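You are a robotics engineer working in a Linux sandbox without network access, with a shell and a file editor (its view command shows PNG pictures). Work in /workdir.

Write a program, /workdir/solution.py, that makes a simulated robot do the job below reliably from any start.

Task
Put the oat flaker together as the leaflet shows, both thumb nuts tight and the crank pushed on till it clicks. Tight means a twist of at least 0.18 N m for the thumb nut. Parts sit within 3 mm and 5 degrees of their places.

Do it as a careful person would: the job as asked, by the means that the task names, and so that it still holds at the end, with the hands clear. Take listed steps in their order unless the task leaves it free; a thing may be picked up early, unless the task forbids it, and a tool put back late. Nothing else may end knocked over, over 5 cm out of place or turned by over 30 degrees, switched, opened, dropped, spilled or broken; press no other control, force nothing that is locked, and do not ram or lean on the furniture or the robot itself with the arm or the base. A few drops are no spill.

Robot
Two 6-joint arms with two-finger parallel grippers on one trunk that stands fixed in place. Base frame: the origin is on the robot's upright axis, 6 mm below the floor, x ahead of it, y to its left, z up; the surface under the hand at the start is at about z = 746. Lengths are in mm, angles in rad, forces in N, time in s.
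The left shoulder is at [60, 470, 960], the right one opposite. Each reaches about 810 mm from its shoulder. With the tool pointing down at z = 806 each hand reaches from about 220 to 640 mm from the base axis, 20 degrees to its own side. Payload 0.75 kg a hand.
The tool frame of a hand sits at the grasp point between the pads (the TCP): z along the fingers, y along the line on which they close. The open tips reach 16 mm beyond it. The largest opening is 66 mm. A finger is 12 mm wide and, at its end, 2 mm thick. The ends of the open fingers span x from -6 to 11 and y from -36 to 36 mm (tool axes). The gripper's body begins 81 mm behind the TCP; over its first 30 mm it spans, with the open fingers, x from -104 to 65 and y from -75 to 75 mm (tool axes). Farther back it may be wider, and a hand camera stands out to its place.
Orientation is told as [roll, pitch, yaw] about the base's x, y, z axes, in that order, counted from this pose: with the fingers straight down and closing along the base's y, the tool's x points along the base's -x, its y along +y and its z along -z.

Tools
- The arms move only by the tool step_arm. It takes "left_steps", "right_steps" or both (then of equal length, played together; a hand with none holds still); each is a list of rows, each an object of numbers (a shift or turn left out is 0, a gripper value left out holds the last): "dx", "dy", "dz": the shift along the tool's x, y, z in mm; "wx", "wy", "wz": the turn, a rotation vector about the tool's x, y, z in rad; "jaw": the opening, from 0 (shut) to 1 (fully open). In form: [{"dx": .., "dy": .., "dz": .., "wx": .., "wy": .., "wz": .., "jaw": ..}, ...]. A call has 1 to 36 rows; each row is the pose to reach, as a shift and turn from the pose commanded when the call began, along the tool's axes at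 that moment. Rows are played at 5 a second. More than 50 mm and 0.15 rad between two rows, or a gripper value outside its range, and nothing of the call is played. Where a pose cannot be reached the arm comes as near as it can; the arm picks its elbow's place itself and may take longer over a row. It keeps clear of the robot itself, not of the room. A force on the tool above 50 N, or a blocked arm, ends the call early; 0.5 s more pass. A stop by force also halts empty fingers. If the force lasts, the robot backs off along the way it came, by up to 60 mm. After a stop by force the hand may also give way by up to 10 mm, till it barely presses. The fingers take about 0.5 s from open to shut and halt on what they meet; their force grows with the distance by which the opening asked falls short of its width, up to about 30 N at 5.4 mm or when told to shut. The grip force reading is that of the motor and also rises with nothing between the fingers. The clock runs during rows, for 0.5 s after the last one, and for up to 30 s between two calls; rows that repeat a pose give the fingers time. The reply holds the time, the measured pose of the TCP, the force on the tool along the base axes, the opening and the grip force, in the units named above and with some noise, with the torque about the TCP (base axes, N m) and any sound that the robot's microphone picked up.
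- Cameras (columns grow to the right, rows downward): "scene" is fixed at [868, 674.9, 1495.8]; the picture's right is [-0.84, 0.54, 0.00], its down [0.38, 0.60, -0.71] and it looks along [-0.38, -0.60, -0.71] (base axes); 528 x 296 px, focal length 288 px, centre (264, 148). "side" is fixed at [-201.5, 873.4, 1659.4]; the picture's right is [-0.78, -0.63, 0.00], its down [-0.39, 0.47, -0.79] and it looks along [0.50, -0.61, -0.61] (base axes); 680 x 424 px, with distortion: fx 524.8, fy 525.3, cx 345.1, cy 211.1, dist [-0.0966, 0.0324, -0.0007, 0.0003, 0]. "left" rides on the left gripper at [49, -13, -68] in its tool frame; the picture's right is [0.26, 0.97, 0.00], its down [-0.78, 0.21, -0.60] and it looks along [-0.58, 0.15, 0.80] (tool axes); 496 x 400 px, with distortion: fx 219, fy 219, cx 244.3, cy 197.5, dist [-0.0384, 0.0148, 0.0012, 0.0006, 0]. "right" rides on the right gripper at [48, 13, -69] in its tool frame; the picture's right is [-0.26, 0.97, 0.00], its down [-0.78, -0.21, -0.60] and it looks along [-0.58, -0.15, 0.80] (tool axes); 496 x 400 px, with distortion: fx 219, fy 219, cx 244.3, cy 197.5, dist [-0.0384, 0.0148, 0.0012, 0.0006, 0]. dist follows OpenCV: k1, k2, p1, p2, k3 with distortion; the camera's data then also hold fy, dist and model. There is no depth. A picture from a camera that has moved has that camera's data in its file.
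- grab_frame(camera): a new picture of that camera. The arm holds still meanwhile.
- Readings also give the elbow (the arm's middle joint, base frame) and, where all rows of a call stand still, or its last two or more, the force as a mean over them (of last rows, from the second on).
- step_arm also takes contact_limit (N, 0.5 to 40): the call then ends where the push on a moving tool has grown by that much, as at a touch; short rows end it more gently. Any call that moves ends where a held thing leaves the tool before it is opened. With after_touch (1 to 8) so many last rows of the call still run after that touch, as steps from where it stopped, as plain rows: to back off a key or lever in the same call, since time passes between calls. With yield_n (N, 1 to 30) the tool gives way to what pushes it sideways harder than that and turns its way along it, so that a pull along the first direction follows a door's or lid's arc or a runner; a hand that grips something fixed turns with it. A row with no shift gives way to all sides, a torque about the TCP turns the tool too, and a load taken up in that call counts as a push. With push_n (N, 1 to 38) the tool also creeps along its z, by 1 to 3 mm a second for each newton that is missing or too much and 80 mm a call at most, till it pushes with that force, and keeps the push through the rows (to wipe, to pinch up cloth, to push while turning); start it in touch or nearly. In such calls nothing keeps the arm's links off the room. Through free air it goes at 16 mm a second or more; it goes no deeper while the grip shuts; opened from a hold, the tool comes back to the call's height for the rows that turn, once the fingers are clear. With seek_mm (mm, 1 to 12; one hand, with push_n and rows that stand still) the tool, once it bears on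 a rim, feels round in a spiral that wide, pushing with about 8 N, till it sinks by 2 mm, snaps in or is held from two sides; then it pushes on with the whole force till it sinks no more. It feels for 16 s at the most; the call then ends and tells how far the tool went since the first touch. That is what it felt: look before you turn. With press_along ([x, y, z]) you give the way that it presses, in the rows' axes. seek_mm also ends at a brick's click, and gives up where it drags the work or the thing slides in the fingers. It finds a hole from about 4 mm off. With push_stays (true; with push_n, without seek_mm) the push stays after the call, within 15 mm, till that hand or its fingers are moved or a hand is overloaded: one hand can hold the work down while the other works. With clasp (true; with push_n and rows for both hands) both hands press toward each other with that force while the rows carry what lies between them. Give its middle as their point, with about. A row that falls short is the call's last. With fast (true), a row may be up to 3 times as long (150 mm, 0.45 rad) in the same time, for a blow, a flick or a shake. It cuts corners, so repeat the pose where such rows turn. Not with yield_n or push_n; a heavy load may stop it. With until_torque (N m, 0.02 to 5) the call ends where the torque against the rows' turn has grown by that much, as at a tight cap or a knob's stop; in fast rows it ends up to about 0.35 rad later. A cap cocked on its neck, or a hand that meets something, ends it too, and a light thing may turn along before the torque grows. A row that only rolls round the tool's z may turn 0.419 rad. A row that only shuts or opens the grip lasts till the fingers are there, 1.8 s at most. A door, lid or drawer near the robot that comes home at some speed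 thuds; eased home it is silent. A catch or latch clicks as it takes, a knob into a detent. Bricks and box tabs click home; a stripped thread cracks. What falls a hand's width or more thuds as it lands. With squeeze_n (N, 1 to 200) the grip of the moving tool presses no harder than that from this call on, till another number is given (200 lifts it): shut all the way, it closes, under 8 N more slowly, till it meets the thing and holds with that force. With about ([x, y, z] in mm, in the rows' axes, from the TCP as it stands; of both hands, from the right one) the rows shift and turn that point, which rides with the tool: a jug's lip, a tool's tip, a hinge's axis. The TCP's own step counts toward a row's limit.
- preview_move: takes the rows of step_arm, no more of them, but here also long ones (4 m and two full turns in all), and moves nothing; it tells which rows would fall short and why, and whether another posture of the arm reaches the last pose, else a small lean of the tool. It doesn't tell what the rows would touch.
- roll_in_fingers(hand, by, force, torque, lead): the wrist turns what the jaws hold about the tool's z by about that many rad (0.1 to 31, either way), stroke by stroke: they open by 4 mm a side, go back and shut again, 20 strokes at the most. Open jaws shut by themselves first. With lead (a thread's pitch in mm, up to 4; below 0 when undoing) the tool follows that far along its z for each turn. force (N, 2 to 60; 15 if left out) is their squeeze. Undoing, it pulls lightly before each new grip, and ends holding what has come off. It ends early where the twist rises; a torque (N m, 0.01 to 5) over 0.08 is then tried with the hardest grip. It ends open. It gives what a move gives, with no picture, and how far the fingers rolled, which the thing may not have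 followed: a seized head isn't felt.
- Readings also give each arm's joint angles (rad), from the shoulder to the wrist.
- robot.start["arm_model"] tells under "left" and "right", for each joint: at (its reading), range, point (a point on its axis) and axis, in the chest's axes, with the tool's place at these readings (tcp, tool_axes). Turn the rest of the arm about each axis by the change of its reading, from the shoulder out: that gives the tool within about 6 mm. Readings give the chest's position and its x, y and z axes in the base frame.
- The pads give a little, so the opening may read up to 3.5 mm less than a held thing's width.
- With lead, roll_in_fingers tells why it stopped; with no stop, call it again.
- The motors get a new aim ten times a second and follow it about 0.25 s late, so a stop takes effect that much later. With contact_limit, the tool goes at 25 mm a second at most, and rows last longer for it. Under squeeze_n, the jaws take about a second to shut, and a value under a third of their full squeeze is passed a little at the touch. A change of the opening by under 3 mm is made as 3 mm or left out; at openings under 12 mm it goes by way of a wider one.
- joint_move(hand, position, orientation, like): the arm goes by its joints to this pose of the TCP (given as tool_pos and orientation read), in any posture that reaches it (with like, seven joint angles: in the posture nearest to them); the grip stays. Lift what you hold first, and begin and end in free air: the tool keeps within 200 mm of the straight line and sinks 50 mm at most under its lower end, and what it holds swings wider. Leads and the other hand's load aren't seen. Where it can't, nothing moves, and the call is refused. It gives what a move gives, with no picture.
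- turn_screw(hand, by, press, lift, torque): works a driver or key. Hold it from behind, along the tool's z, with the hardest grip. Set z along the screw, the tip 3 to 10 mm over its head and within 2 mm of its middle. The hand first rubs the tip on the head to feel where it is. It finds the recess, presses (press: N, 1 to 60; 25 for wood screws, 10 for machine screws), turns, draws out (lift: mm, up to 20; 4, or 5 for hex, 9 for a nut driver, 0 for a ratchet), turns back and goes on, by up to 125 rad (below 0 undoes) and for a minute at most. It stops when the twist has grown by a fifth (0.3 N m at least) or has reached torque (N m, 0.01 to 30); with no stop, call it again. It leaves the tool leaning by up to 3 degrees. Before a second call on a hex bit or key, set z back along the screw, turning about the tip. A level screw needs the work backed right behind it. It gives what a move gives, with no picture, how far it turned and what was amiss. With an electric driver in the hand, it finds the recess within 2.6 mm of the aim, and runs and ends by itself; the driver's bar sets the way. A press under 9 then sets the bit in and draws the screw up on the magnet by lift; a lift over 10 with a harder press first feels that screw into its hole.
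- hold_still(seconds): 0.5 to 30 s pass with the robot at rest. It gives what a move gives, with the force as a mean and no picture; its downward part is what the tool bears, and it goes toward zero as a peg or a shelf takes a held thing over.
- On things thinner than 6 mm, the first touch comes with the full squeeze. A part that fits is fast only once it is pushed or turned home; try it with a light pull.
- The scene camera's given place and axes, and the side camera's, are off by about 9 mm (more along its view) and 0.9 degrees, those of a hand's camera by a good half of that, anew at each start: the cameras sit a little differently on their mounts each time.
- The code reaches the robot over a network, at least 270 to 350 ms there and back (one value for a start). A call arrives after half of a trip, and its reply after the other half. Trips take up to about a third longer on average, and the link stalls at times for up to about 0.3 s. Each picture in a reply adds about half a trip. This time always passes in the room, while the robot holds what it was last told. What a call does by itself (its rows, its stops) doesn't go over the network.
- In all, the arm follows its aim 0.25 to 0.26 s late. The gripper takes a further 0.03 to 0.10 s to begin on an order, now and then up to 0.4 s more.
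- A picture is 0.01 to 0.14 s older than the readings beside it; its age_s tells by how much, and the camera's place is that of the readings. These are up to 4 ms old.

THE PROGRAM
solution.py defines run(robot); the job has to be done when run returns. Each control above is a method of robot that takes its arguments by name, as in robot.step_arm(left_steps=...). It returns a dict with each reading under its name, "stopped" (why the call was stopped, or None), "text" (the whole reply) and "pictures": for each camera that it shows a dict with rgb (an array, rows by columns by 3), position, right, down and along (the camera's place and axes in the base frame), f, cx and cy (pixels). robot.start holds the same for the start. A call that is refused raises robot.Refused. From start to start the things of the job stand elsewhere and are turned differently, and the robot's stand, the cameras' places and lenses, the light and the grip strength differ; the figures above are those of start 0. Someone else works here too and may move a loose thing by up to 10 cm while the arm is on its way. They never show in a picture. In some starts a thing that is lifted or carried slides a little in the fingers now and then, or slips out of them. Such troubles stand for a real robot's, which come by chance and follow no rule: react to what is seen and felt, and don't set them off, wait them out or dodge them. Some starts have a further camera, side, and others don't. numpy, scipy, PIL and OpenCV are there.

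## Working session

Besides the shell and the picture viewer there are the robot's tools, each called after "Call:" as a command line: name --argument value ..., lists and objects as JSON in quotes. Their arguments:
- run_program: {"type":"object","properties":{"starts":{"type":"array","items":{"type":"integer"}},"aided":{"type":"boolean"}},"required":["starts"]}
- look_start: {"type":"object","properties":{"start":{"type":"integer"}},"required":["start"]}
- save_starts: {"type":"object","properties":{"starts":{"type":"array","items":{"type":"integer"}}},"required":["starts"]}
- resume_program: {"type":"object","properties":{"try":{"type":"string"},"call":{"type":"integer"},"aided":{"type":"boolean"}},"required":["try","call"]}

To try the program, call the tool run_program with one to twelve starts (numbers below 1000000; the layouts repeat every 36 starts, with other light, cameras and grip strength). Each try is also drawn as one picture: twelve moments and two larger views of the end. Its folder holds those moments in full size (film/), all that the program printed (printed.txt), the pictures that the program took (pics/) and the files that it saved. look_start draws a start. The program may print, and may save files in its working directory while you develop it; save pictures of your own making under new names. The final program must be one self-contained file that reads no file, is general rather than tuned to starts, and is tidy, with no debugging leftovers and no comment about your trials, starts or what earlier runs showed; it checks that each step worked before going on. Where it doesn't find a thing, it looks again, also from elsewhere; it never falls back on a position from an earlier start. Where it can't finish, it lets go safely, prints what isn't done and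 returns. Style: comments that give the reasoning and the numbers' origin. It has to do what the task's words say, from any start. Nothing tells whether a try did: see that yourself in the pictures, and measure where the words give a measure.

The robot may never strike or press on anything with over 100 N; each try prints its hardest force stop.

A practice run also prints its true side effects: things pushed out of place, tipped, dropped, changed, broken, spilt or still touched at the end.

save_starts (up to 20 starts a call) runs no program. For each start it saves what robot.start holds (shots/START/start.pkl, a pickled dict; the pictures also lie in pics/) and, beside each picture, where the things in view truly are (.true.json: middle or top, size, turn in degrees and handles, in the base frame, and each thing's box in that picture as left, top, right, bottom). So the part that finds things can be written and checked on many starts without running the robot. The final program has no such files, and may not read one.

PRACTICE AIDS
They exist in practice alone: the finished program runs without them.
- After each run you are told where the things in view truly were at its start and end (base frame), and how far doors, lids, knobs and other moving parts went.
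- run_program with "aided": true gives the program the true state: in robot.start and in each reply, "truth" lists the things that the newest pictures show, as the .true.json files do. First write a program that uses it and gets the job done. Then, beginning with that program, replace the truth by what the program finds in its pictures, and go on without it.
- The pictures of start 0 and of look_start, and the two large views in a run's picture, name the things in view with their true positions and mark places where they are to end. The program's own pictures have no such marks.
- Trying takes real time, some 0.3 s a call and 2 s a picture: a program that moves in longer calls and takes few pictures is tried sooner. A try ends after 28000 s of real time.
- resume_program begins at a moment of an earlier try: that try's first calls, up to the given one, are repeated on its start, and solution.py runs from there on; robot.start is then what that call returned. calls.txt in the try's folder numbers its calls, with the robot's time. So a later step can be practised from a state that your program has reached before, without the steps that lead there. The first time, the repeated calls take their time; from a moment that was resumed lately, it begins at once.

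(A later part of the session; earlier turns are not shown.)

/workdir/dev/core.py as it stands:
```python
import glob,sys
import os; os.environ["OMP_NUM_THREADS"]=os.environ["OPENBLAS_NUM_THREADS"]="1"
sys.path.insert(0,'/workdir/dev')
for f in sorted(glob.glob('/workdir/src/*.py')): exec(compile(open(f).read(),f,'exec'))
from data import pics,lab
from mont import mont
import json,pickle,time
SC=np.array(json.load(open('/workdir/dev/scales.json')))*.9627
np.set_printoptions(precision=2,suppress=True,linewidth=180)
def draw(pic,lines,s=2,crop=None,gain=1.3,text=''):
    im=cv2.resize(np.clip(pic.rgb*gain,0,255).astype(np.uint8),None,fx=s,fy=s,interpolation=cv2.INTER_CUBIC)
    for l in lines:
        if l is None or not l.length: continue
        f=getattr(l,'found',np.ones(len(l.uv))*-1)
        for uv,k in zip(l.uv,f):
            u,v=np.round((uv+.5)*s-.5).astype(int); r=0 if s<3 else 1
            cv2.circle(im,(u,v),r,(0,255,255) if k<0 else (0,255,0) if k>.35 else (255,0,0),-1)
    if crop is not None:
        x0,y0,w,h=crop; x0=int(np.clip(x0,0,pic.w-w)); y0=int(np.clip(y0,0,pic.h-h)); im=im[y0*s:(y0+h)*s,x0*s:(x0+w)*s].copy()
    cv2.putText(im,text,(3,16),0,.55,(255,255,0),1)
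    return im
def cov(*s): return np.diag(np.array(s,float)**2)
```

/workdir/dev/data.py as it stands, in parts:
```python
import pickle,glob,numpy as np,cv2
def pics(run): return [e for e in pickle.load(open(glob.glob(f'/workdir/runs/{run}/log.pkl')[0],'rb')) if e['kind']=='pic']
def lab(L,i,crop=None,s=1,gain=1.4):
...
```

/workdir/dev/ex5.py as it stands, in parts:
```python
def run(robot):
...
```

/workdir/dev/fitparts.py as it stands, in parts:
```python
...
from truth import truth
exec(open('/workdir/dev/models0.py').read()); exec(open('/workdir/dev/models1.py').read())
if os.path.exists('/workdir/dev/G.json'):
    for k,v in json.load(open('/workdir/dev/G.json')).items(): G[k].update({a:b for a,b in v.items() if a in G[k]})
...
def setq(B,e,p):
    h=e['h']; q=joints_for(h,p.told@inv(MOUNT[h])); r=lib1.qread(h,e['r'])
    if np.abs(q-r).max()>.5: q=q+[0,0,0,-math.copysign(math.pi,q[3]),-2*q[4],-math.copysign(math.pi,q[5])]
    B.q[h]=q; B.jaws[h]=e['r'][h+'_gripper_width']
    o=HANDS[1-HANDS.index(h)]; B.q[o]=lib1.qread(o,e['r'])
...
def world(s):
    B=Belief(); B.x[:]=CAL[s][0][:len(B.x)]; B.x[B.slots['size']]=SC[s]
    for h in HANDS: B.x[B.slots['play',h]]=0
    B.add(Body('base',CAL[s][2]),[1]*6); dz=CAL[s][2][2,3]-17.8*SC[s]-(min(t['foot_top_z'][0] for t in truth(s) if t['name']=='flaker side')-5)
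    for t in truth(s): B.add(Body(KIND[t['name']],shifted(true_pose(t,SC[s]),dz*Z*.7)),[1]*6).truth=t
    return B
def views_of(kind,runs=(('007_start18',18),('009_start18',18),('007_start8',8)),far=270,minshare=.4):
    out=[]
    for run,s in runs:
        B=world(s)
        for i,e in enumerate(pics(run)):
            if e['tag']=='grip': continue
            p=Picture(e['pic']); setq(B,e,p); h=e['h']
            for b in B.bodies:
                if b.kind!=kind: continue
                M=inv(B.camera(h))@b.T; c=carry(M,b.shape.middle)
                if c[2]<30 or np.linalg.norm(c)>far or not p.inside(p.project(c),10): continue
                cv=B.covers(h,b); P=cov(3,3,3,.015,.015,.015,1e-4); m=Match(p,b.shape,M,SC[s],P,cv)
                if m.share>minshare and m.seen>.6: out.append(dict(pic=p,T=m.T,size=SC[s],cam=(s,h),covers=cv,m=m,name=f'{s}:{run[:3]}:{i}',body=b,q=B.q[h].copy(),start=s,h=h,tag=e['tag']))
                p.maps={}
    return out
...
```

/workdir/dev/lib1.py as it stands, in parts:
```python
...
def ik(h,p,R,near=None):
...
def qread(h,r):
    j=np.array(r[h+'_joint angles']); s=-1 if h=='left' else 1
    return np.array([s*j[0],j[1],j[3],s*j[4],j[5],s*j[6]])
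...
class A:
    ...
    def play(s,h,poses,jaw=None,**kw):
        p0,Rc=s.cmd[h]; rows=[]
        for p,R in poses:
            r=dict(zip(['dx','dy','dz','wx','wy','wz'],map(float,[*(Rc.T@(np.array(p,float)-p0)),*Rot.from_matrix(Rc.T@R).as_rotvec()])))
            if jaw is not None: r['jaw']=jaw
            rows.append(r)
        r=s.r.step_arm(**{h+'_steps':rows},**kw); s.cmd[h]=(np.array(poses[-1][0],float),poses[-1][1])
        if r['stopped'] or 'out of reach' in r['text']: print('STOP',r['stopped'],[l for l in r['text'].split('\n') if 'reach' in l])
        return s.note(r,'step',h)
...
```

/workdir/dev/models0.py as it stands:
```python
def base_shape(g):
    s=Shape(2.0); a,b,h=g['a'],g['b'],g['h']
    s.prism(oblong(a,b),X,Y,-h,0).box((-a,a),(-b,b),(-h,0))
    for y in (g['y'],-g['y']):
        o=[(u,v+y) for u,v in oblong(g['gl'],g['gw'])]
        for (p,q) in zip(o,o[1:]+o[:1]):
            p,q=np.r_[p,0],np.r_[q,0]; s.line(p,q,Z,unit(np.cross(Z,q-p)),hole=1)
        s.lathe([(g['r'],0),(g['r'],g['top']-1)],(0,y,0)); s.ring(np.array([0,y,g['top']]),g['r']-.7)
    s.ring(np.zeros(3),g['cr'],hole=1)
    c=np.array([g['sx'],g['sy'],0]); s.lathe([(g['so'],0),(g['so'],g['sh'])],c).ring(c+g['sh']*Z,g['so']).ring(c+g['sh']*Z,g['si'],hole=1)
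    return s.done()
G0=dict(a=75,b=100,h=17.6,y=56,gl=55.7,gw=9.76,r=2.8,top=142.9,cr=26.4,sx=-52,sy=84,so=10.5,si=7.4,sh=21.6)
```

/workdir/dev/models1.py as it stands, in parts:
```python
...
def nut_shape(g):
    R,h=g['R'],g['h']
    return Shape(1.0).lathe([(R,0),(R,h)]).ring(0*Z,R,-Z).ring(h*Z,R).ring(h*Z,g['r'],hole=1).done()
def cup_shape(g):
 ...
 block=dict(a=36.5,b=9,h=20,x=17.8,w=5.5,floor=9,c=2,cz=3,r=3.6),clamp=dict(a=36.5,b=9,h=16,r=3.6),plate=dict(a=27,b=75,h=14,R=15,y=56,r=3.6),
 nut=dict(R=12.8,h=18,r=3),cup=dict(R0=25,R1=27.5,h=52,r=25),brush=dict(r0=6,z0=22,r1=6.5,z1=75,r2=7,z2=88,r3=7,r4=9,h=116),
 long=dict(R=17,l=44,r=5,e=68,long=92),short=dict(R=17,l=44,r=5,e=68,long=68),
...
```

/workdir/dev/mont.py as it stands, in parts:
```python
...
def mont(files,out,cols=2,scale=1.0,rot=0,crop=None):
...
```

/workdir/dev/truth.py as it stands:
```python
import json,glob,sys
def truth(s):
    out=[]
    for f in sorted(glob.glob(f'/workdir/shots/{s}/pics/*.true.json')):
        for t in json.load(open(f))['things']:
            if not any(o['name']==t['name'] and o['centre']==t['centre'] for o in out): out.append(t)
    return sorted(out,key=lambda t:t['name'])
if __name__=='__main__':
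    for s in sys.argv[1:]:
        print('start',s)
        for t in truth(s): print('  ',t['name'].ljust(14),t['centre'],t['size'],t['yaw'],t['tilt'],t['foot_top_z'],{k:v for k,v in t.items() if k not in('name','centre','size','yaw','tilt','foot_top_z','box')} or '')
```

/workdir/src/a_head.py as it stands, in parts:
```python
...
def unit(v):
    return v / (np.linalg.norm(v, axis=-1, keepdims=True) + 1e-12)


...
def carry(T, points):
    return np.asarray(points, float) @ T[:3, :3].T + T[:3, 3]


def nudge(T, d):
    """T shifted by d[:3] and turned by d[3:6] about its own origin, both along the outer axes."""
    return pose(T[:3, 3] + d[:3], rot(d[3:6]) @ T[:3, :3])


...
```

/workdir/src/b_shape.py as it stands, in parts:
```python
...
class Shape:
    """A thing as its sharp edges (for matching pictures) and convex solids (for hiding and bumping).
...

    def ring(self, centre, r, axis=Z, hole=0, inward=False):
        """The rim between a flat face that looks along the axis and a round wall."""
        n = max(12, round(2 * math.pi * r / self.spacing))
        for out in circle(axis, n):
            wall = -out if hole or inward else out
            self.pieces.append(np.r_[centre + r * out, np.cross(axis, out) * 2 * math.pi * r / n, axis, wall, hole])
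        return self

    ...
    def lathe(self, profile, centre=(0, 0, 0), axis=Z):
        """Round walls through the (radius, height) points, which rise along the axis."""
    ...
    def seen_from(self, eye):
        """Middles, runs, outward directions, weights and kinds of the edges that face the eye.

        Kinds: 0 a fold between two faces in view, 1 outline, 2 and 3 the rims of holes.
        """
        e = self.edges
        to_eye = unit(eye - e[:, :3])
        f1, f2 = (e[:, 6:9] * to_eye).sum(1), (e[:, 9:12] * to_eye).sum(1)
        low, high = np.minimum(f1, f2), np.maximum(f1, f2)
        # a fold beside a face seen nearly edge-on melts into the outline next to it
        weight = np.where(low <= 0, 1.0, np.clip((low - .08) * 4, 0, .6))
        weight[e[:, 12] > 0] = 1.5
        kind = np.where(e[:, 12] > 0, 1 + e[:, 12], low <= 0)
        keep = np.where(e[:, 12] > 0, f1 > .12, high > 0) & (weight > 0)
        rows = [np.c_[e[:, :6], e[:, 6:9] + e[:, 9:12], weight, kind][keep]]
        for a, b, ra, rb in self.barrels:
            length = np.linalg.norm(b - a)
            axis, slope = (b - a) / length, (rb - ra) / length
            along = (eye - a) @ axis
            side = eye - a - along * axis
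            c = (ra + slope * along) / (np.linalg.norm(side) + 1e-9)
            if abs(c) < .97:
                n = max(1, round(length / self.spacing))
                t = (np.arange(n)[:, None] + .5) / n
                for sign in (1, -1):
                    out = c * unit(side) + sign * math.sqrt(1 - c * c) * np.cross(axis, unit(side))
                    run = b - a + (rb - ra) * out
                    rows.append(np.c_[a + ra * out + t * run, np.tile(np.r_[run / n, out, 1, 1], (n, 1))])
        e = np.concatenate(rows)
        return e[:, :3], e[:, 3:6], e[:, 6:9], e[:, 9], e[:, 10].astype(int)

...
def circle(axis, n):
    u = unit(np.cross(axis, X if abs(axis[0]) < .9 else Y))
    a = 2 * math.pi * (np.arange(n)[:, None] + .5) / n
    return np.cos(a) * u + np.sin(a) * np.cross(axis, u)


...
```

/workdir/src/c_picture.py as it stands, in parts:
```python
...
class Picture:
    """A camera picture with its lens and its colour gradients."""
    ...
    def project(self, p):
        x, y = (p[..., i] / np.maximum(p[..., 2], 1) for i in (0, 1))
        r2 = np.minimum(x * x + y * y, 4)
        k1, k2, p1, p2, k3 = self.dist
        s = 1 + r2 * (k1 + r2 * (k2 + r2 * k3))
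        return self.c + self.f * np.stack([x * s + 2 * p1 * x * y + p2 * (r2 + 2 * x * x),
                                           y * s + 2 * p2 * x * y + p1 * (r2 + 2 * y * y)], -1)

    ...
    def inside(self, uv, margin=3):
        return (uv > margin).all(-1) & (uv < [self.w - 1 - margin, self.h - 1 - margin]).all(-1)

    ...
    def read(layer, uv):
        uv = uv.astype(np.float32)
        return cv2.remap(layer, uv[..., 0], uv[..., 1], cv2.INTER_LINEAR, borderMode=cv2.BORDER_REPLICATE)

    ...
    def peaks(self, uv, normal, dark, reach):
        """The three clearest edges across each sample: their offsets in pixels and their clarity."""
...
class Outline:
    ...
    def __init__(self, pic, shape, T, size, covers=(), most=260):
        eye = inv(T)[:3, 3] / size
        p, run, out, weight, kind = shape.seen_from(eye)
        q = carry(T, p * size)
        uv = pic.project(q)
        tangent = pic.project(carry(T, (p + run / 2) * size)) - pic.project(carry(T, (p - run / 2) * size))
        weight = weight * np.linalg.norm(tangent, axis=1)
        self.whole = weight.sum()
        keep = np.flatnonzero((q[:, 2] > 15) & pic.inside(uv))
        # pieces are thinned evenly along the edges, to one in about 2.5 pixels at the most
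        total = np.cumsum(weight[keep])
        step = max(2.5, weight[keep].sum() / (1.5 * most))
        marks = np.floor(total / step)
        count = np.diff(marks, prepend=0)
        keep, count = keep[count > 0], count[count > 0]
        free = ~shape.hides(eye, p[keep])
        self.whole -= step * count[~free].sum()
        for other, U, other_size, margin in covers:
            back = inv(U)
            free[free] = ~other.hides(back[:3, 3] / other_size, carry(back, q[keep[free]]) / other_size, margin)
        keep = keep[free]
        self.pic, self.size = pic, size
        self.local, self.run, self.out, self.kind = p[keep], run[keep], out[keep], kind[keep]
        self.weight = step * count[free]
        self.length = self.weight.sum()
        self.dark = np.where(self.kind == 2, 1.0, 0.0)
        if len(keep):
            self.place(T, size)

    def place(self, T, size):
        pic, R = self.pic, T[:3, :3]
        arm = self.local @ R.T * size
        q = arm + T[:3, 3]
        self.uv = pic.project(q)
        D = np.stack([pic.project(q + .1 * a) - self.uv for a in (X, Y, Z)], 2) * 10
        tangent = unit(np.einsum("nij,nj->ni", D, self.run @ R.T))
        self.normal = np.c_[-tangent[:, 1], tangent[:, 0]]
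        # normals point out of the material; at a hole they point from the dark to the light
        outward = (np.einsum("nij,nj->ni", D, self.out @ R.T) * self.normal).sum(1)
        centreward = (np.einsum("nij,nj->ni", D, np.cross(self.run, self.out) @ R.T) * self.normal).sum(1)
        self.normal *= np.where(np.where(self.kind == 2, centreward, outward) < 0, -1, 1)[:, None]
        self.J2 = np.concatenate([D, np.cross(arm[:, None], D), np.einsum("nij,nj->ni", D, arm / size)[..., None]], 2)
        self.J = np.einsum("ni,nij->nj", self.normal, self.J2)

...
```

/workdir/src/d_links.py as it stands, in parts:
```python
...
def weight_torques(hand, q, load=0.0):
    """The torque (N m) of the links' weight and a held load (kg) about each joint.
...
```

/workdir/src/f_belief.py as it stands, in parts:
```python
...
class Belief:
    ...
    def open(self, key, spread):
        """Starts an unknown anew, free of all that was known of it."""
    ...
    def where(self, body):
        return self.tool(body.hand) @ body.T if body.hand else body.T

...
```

View /workdir/dev/m.png

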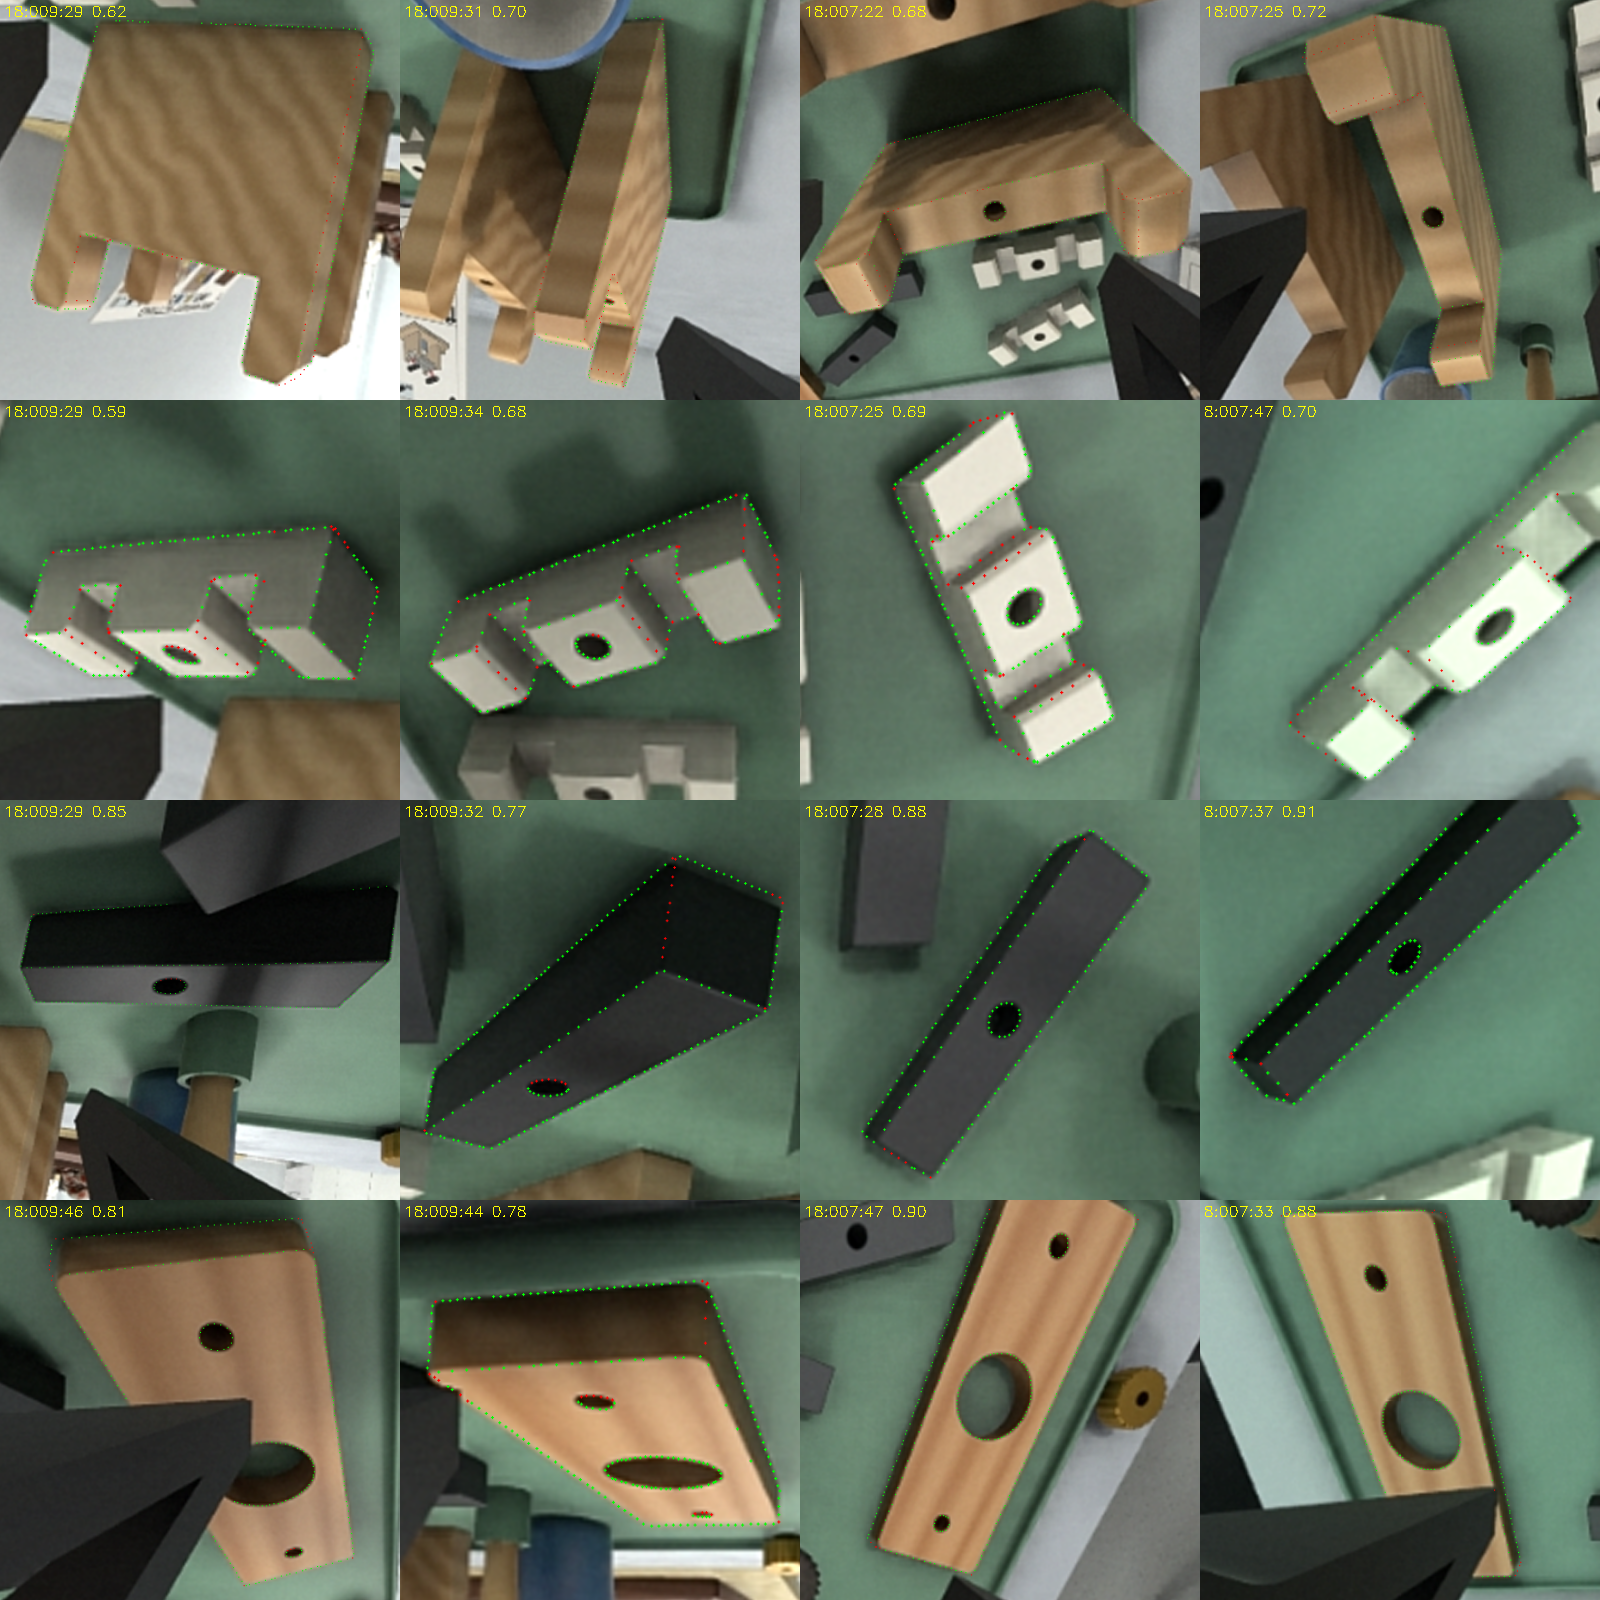

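```bash
cd /workdir; python - <<'E'
s=open('/workdir/src/b_shape.py').read()
s=s.replace("""        \"\"\"Middles, runs, outward directions, weights and kinds of the edges that face the eye.

        Kinds: 0 a fold between two faces in view, 1 outline, 2 and 3 the rims of holes.
        \"\"\"""","""        \"\"\"Middles, runs and weights of the edges that face the eye, and the way to their lighter side if known.\"\"\"""")
s=s.replace("""        kind = np.where(e[:, 12] > 0, 1 + e[:, 12], low <= 0)
""","")
s=s.replace("rows = [np.c_[e[:, :6], e[:, 6:9] + e[:, 9:12], weight, kind][keep]]","rows = [np.c_[e[:, :6], weight, -e[:, 9:12] * (e[:, 12:] == 1)][keep]]")
s=s.replace("np.tile(np.r_[run / n, out, 1, 1], (n, 1))","np.tile(np.r_[run / n, 1, 0, 0, 0], (n, 1))")
s=s.replace("return e[:, :3], e[:, 3:6], e[:, 6:9], e[:, 9], e[:, 10].astype(int)","return e[:, :3], e[:, 3:6], e[:, 6], e[:, 7:]")
s=s.replace("def ring(self, centre, r, axis=Z, hole=0, inward=False):","def ring(self, centre, r, axis=Z, hole=0):").replace("wall = -out if hole or inward else out","wall = -out if hole else out")
open('/workdir/src/b_shape.py','w').write(s)
s=open('/workdir/src/c_picture.py').read()
s=s.replace("p, run, out, weight, kind = shape.seen_from(eye)","p, run, weight, lighter = shape.seen_from(eye)")
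s=s.replace("self.local, self.run, self.out, self.kind = p[keep], run[keep], out[keep], kind[keep]","self.local, self.run, self.lighter = p[keep], run[keep], lighter[keep]")
s=s.replace("        self.dark = np.where(self.kind == 2, 1.0, 0.0)\n","")
a=s.index("        # normals point out of the material"); b=s.index("        self.J2 =")
s=s[:a]+"""        self.dark = np.sign((np.einsum("nij,nj->ni", D, self.lighter @ R.T) * self.normal).sum(1))\n"""+s[b:]
open('/workdir/src/c_picture.py','w').write(s)
import json
G=json.load(open('/workdir/dev/G.json')); G['side'].update(c=3.5,cz=5.5,o=3.5,oz=5.5); G['block'].update(c=1.5,cz=2); json.dump(G,open('/workdir/dev/G.json','w'))
E
OMP_NUM_THREADS=1 python dev/fitparts.py nut cup brush:z0,z1,r2,r3 long
```

```text
nut 42 share 0.695 rms 0.459 n 42 R=12.43(0.03) h=16.87(0.09) r=3.05(0.04)
cup 33 share 0.697 rms 0.398 n 33 R0=24.12(0.07) R1=28.07(0.05) h=52.05(0.14) r=24.93(0.05)
brush 39 share 0.718 rms 0.455 n 39 r0=7.73(0.06) r1=7.22(0.04) z2=87.31(0.43) r4=9.63(0.04) h=112.47(0.39)
long 25 share 0.596 rms 0.431 n 25 R=17.03(0.04) l=43.22(0.11) r=4.82(0.02) e=66.82(0.25) long=91.04(0.21)
```

View /workdir/dev/m.png

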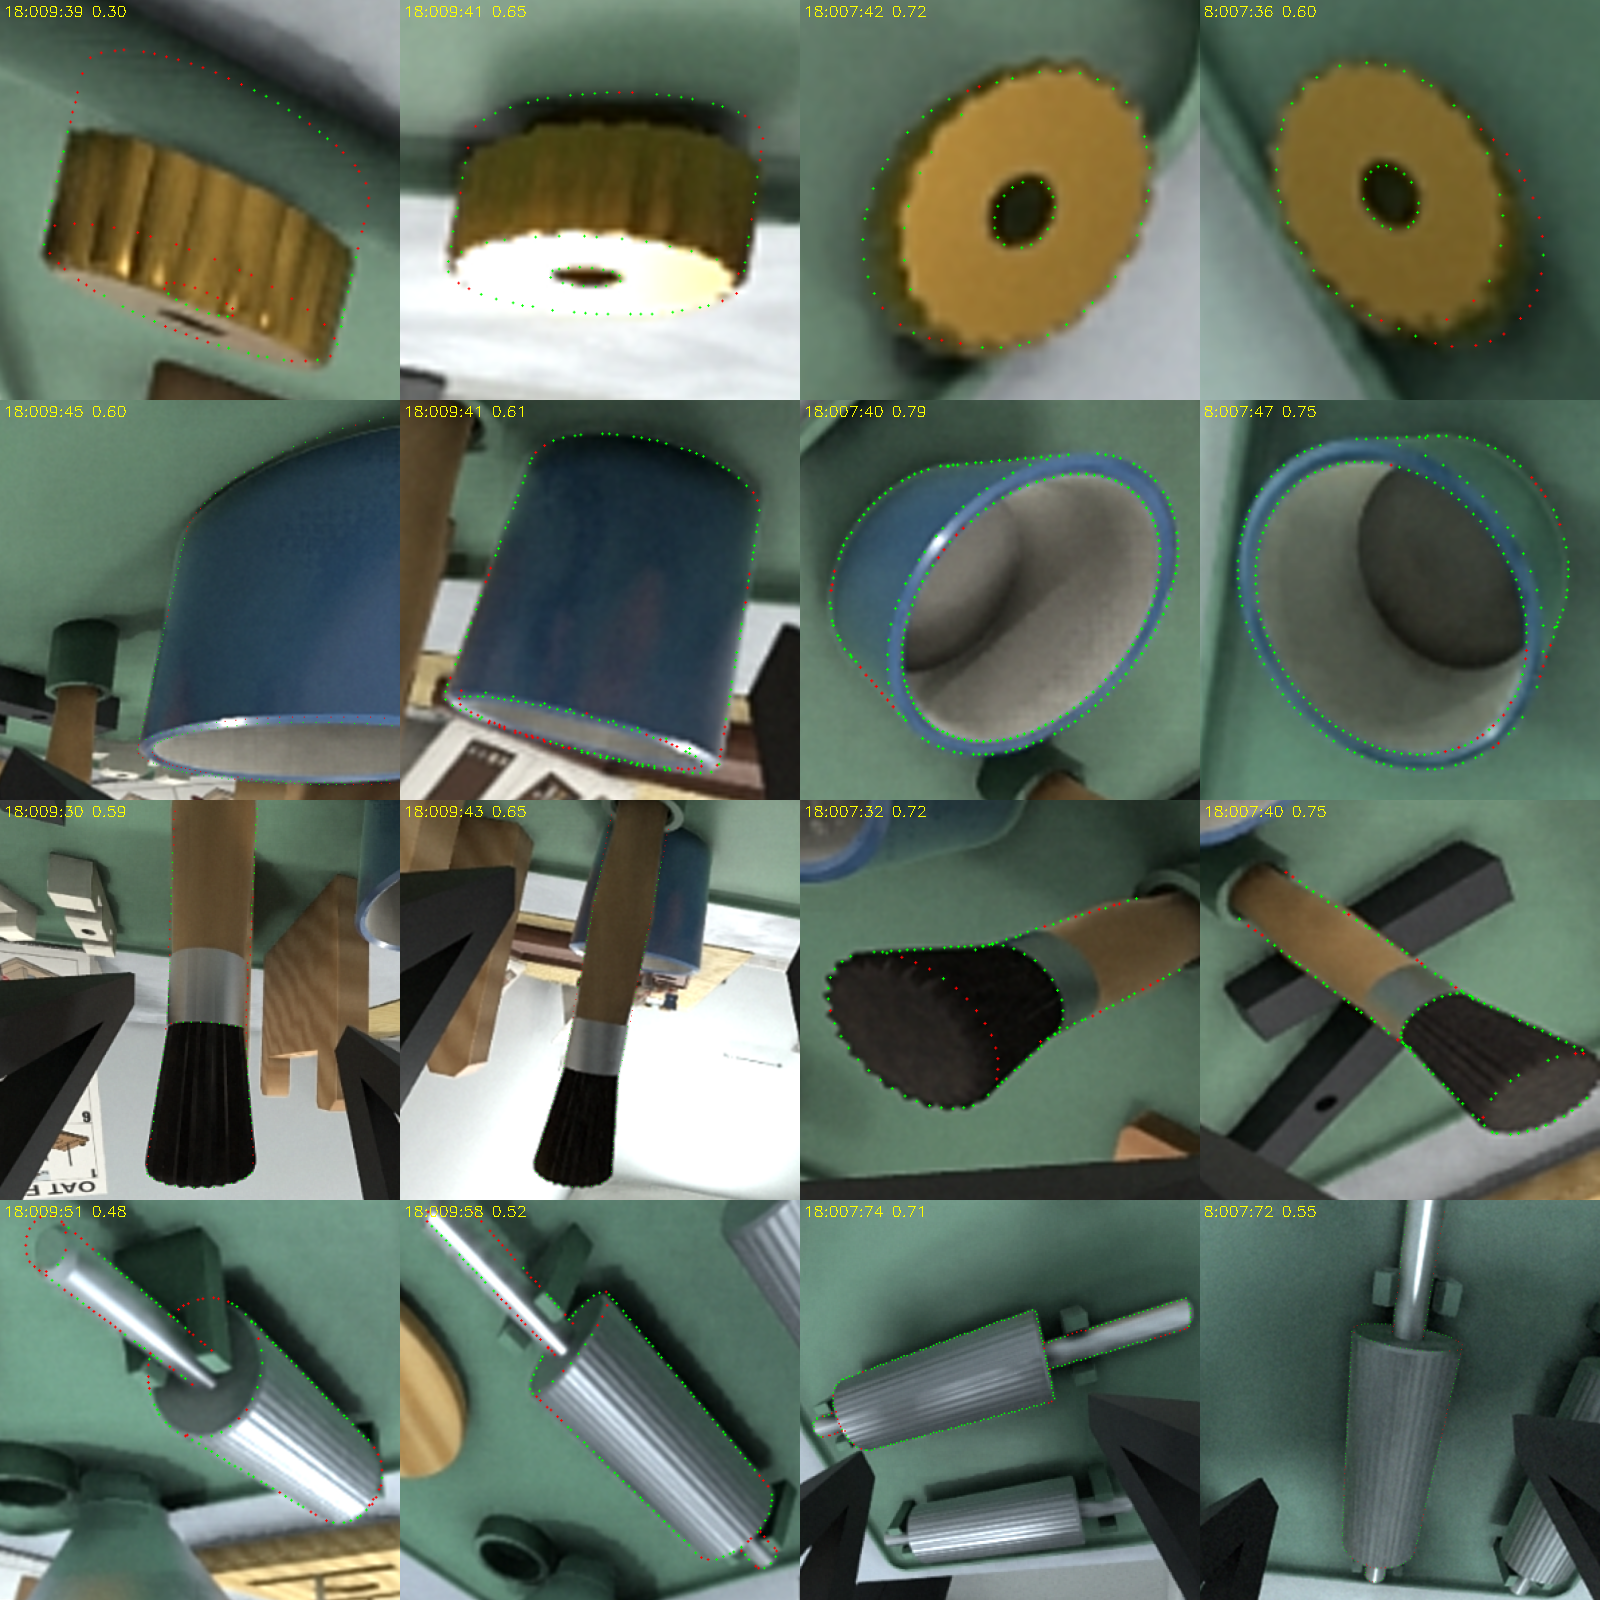

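```bash
cd /workdir; python - <<'E'
s=open('/workdir/dev/models1.py').read()
s=s.replace("return Shape(1.0).lathe([(R,0),(R,h)]).ring(0*Z,R,-Z).ring(h*Z,R)","return Shape(1.0).lathe([(R,g['z']),(R,h)]).lathe([(g['c'],0),(g['c'],g['z'])]).ring(g['z']*Z,R,-Z).ring(h*Z,R)")
s=s.replace("nut=dict(R=12.8,h=18,r=3)","nut=dict(R=12.8,h=18,r=3,z=7,c=7)")
open('/workdir/dev/models1.py','w').write(s)
import json
G=json.load(open('/workdir/dev/G.json')); G['nut'].update(R=12.7,h=18); G['short'].update(G['long'],long=G['long']['e']); json.dump(G,open('/workdir/dev/G.json','w'))
E
OMP_NUM_THREADS=1 python dev/fitparts.py nut:h crank hopper:h,r0,z1 lid:h
```

```text
nut 41 share 0.762 rms 0.402 n 41 R=12.20(0.03) r=2.98(0.04) z=5.12(0.08) c=7.87(0.76)
crank 11 share 0.689 rms 0.403 n 11 R=10.62(0.06) l=23.83(0.14) t=4.30(0.07) w=6.58(0.12) y=19.19(0.13) d=71.57(0.27) H=10.62(0.05) e=65.12(0.27) e0=23.38(0.24) end=79.23(0.33)
hopper 12 share 0.790 rms 0.242 n 12 R=46.27(0.15) z2=63.02(0.31) ri=43.66(0.15)
lid 10 share 0.839 rms 0.270 n 10 R=50.27(0.18) z0=8.00(0.32) z1=14.34(0.26) r=11.44(0.07)
```

View /workdir/dev/m.png

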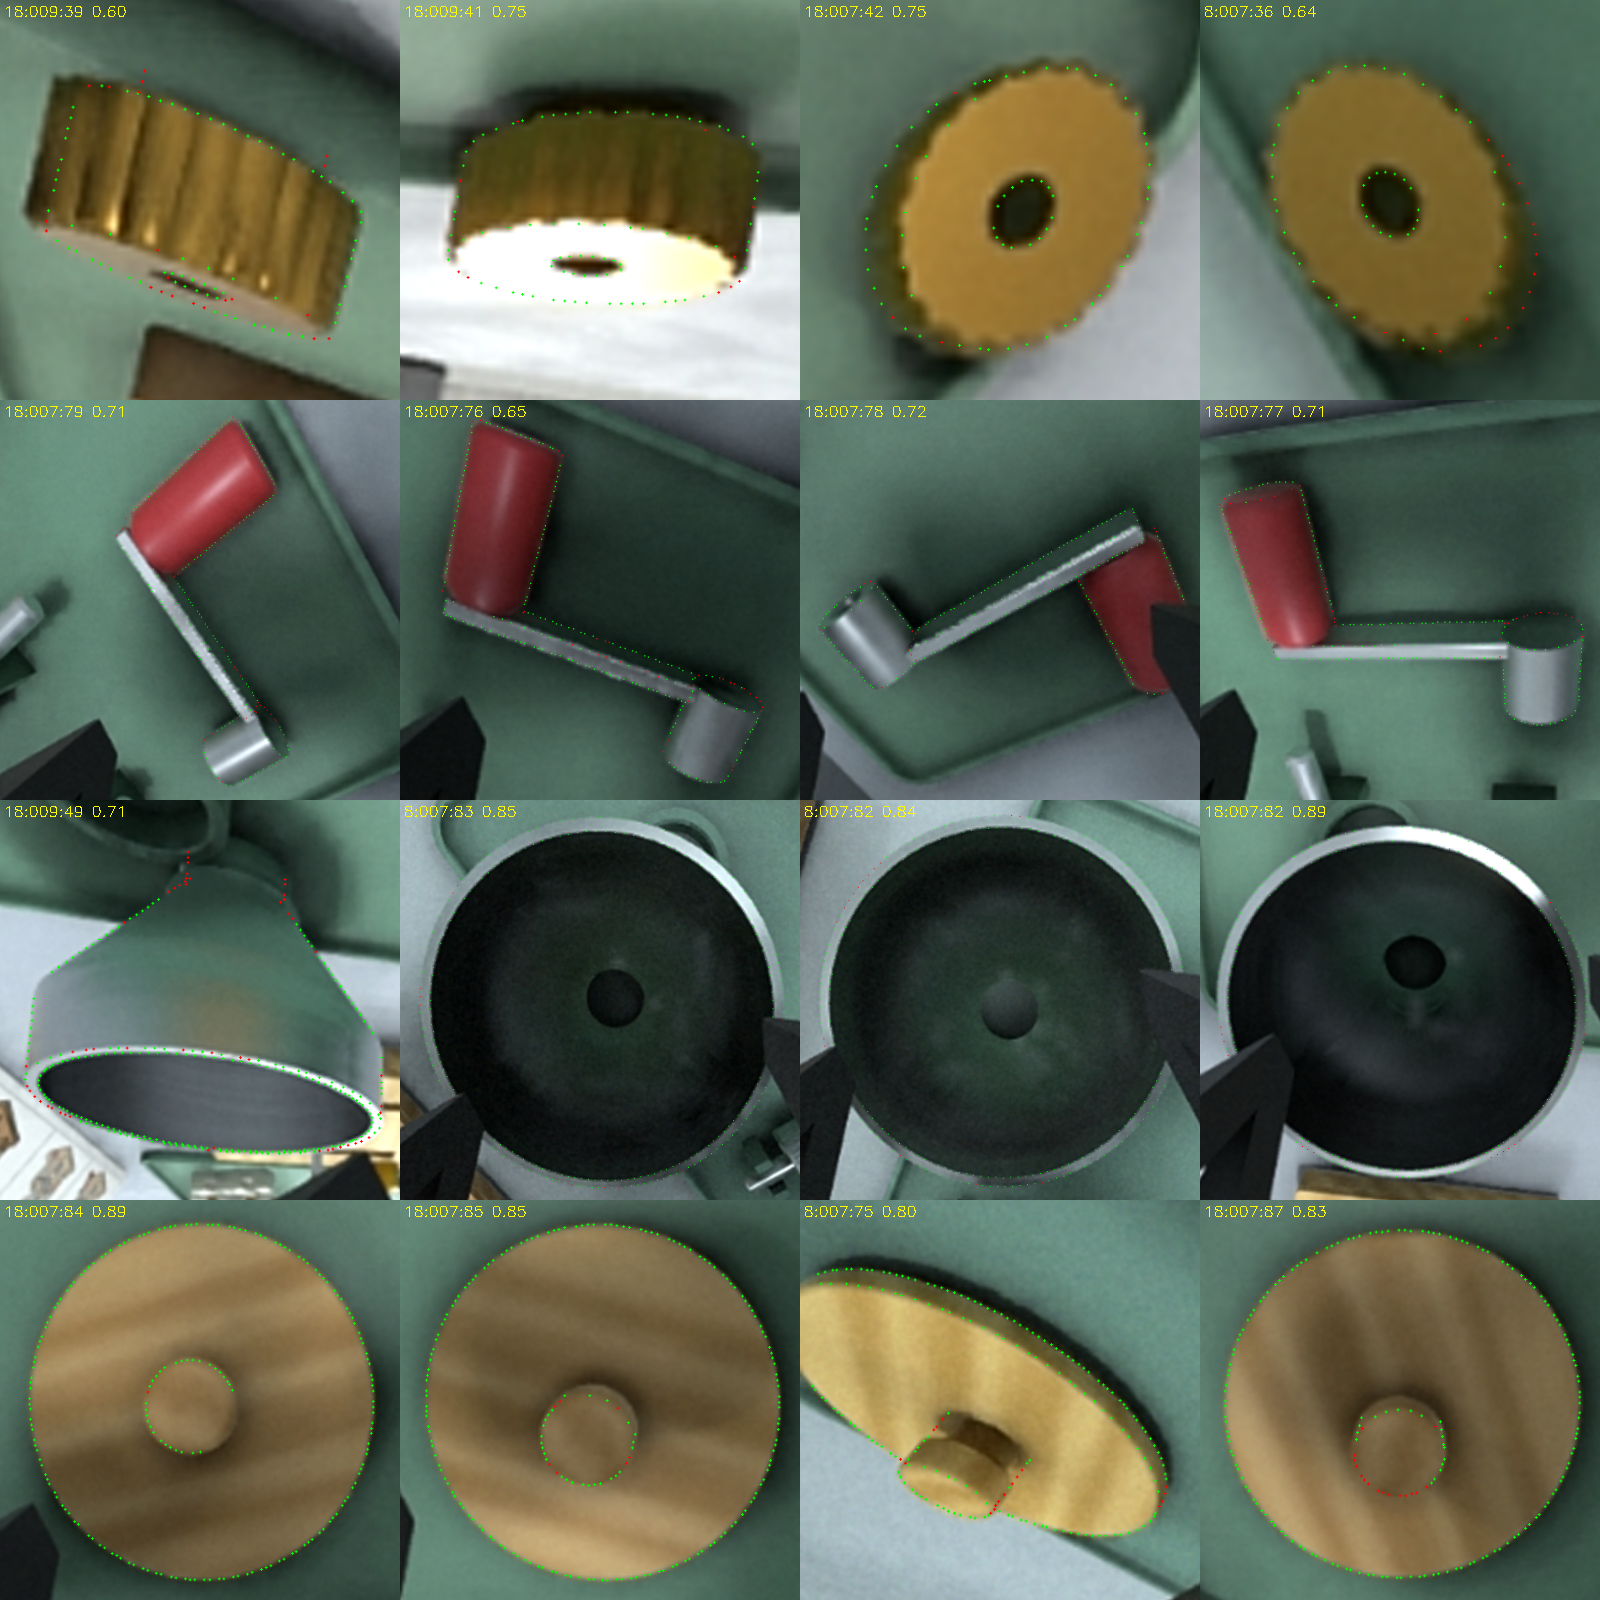

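```bash
cd /workdir; cat > dev/t6.py <<'E'
from fitparts import *
from scipy.optimize import least_squares
# edges of the +y finger, y from the tip's inner plane
def edges(g):
    xa,xb,t,xc,yi,xd,yo,y0,zt=g
    A,Bi,Bo=np.array([xa,y0,zt]),np.array([xb,y0,zt]),np.array([xb,t,zt])
    return [(A,np.array([xc,yi,-40])),(Bo,np.array([xd,yo,-15])),(A,Bi)]
g=np.array([-3,7,2,-26,5,14,16,0,16.]); V=[]
for run,s,idx in (('009_start18',18,[0,1,2,3,4,8,9,10,11,12]),('007_start8',8,[0,1,2,3,4,5,50,51,52,53,54,55])):
    L=pics(run); B=world(s)
    for i in idx: e=L[i]; V.append((Picture(e['pic']),s,e['h'],e['r'][e['h']+'_gripper_width']))
keys=[(s,h) for s in(18,8) for h in HANDS]; Bs={s:world(s) for s in (18,8)}
s0=np.concatenate([Bs[s]['seat',h] for s,h in keys]); sd=np.tile([.5,.5,2,.001,.001,.008],4)
def pts(x,v):
    p,s,h,w=v; k=keys.index((s,h)); C=inv(nudge(MOUNT[h],x[9+6*k:15+6*k])); out=[]
    for sg in(1,-1):
        for j,(a,b) in enumerate(edges(x[:9])):
            t=np.linspace(.1,.9,(24,16,4)[j])[:,None]; P=(a+t*(b-a)+w/2*Y)*[1,sg,1]; uv=p.project(carry(C,P)); tg=unit(p.project(carry(C,P+.01*(b-a)*[1,sg,1]))-uv)
            out.append(np.c_[uv,-tg[:,1],tg[:,0]])
    return np.concatenate(out)
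x=np.r_[g,s0]
for reach in (14,10,6,4,3,2,2):
    obs=[]
    for v in V:
        a=pts(x,v); off,cl=v[0].peaks(a[:,:2],a[:,2:],np.zeros(len(a)),reach); obs.append((a[:,:2]+off[:,:1]*a[:,2:],(cl[:,0]>.8)*v[0].inside(a[:,:2])))
    def res(x): return np.r_[np.concatenate([((pts(x,v)[:,:2]-o[0])*pts(x,v)[:,2:]).sum(1)*o[1] for v,o in zip(V,obs)]),(x[9:]-s0)/sd*2,(x[:9]-g)*.1]
    r=least_squares(res,x,loss='cauchy',f_scale=max(reach/6,.4),x_scale=np.r_[np.ones(9),sd],max_nfev=8); x=r.x; e=r.fun[:-33]; print(reach,x[:9],np.median(np.abs(e[e!=0])))
print(((x[9:]-s0).reshape(4,6))*[1,1,1,1e3,1e3,1e3])
ims=[]
for v in (V[0],V[4],V[5],V[9],V[10],V[17]):
    im=cv2.resize(np.clip(v[0].rgb*2,0,255).astype(np.uint8),None,fx=1.1,fy=1.1)
    for u in pts(x,v)[:,:2]: cv2.circle(im,tuple(np.round((u+.5)*1.1-.5).astype(int)),1,(255,0,0),-1)
    ims.append(im[100:])
mont(ims,'dev/m.png',3)
E
OMP_NUM_THREADS=1 python dev/t6.py
```

```text
14 [ -1.78   8.03   2.24 -21.92   5.49  14.42  15.97   0.01  16.77] 0.10310761536795798
10 [ -1.7    8.06   2.23 -22.04   5.61  14.54  15.68  -0.01  16.76] 0.08826726898016113
6 [ -1.68   8.08   2.17 -22.02   5.61  14.55  15.74  -0.01  16.78] 0.07900940420910488
4 [ -1.66   8.09   2.2  -22.02   5.61  14.6   15.65  -0.01  16.82] 0.07753955661869566
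3 [ -1.63   8.13   2.13 -22.04   5.63  14.6   15.77  -0.02  16.82] 0.07390837042786888
2 [ -1.62   8.13   2.17 -22.07   5.64  14.65  15.71  -0.02  16.92] 0.06962300657022141
2 [ -1.64   8.13   2.12 -22.07   5.64  14.63  15.79  -0.02  16.93] 0.06792595647183591
[[ 0.3   0.06 -0.28 -0.04  0.03  0.15]
 [ 0.07  0.2   0.42  0.    0.06  2.26]
 [-0.04 -0.17 -0.19 -2.12 -0.07 -1.47]
 [-0.12  0.17  0.95  0.14 -0.02  4.4 ]]
```

View /workdir/dev/m.png

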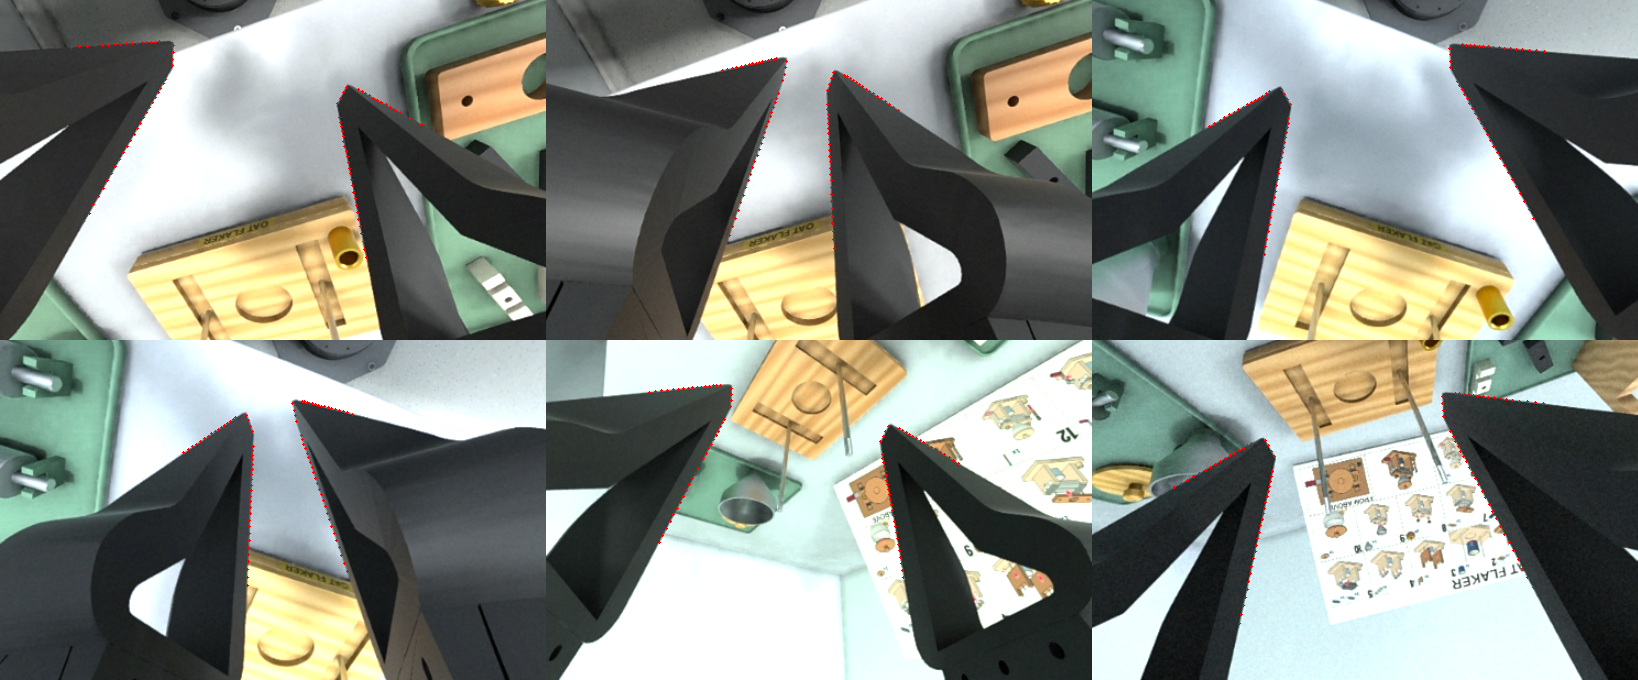

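```bash
cd /workdir
cat > dev/t7.py <<'E'
from core import *
import lib1,matplotlib; matplotlib.use('Agg'); import matplotlib.pyplot as plt
fig,ax=plt.subplots(3,6,figsize=(20,10))
for row,runs in enumerate((['007_start18','009_start18'],['007_start8'],['006_start0','006_start1'])):
  for run in runs:
    L=pickle.load(open(f'runs/{run}/log.pkl','rb')); last={}; D=[]
    for e in L:
        if e['kind']=='pic': continue
        h=e['h']
        if e['r']['stopped'] or 'out of reach' in e['r']['text']: break
        q=lib1.qread(h,e['r']); c=lib1.ik(h,*e['cmd'],q)
        if h in last and e['kind']=='step': D.append(np.r_[q-c,c-last[h],weight_torques(h,q),h=='left'])
        last[h]=c
    D=np.array(D)
    for j in range(6):
        for sg,col in((1,'r'),(-1,'b')):
            for hh,mk in((1,'+'),(0,'o')):
                m=(D[:,6+j]*sg>.04)&(D[:,18]==hh); ax[row,j].plot(D[m,12+j] if j not in(0,5) else np.abs(D[m,6+j]),D[m,j]*1e3,col+mk,ms=4,mfc='none')
        ax[row,j].grid(True); ax[row,j].set_title(f'{runs[0]} j{j}')
plt.tight_layout(); plt.savefig('dev/m.png',dpi=85)
E
OMP_NUM_THREADS=1 python dev/t7.py
```

```text
Traceback (most recent call last):
  File "/workdir/dev/t7.py", line 2, in <module>
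    import lib1,matplotlib; matplotlib.use('Agg'); import matplotlib.pyplot as plt
    ^^^^^^^^^^^^^^^^^^^^^^
ModuleNotFoundError: No module named 'matplotlib'
```

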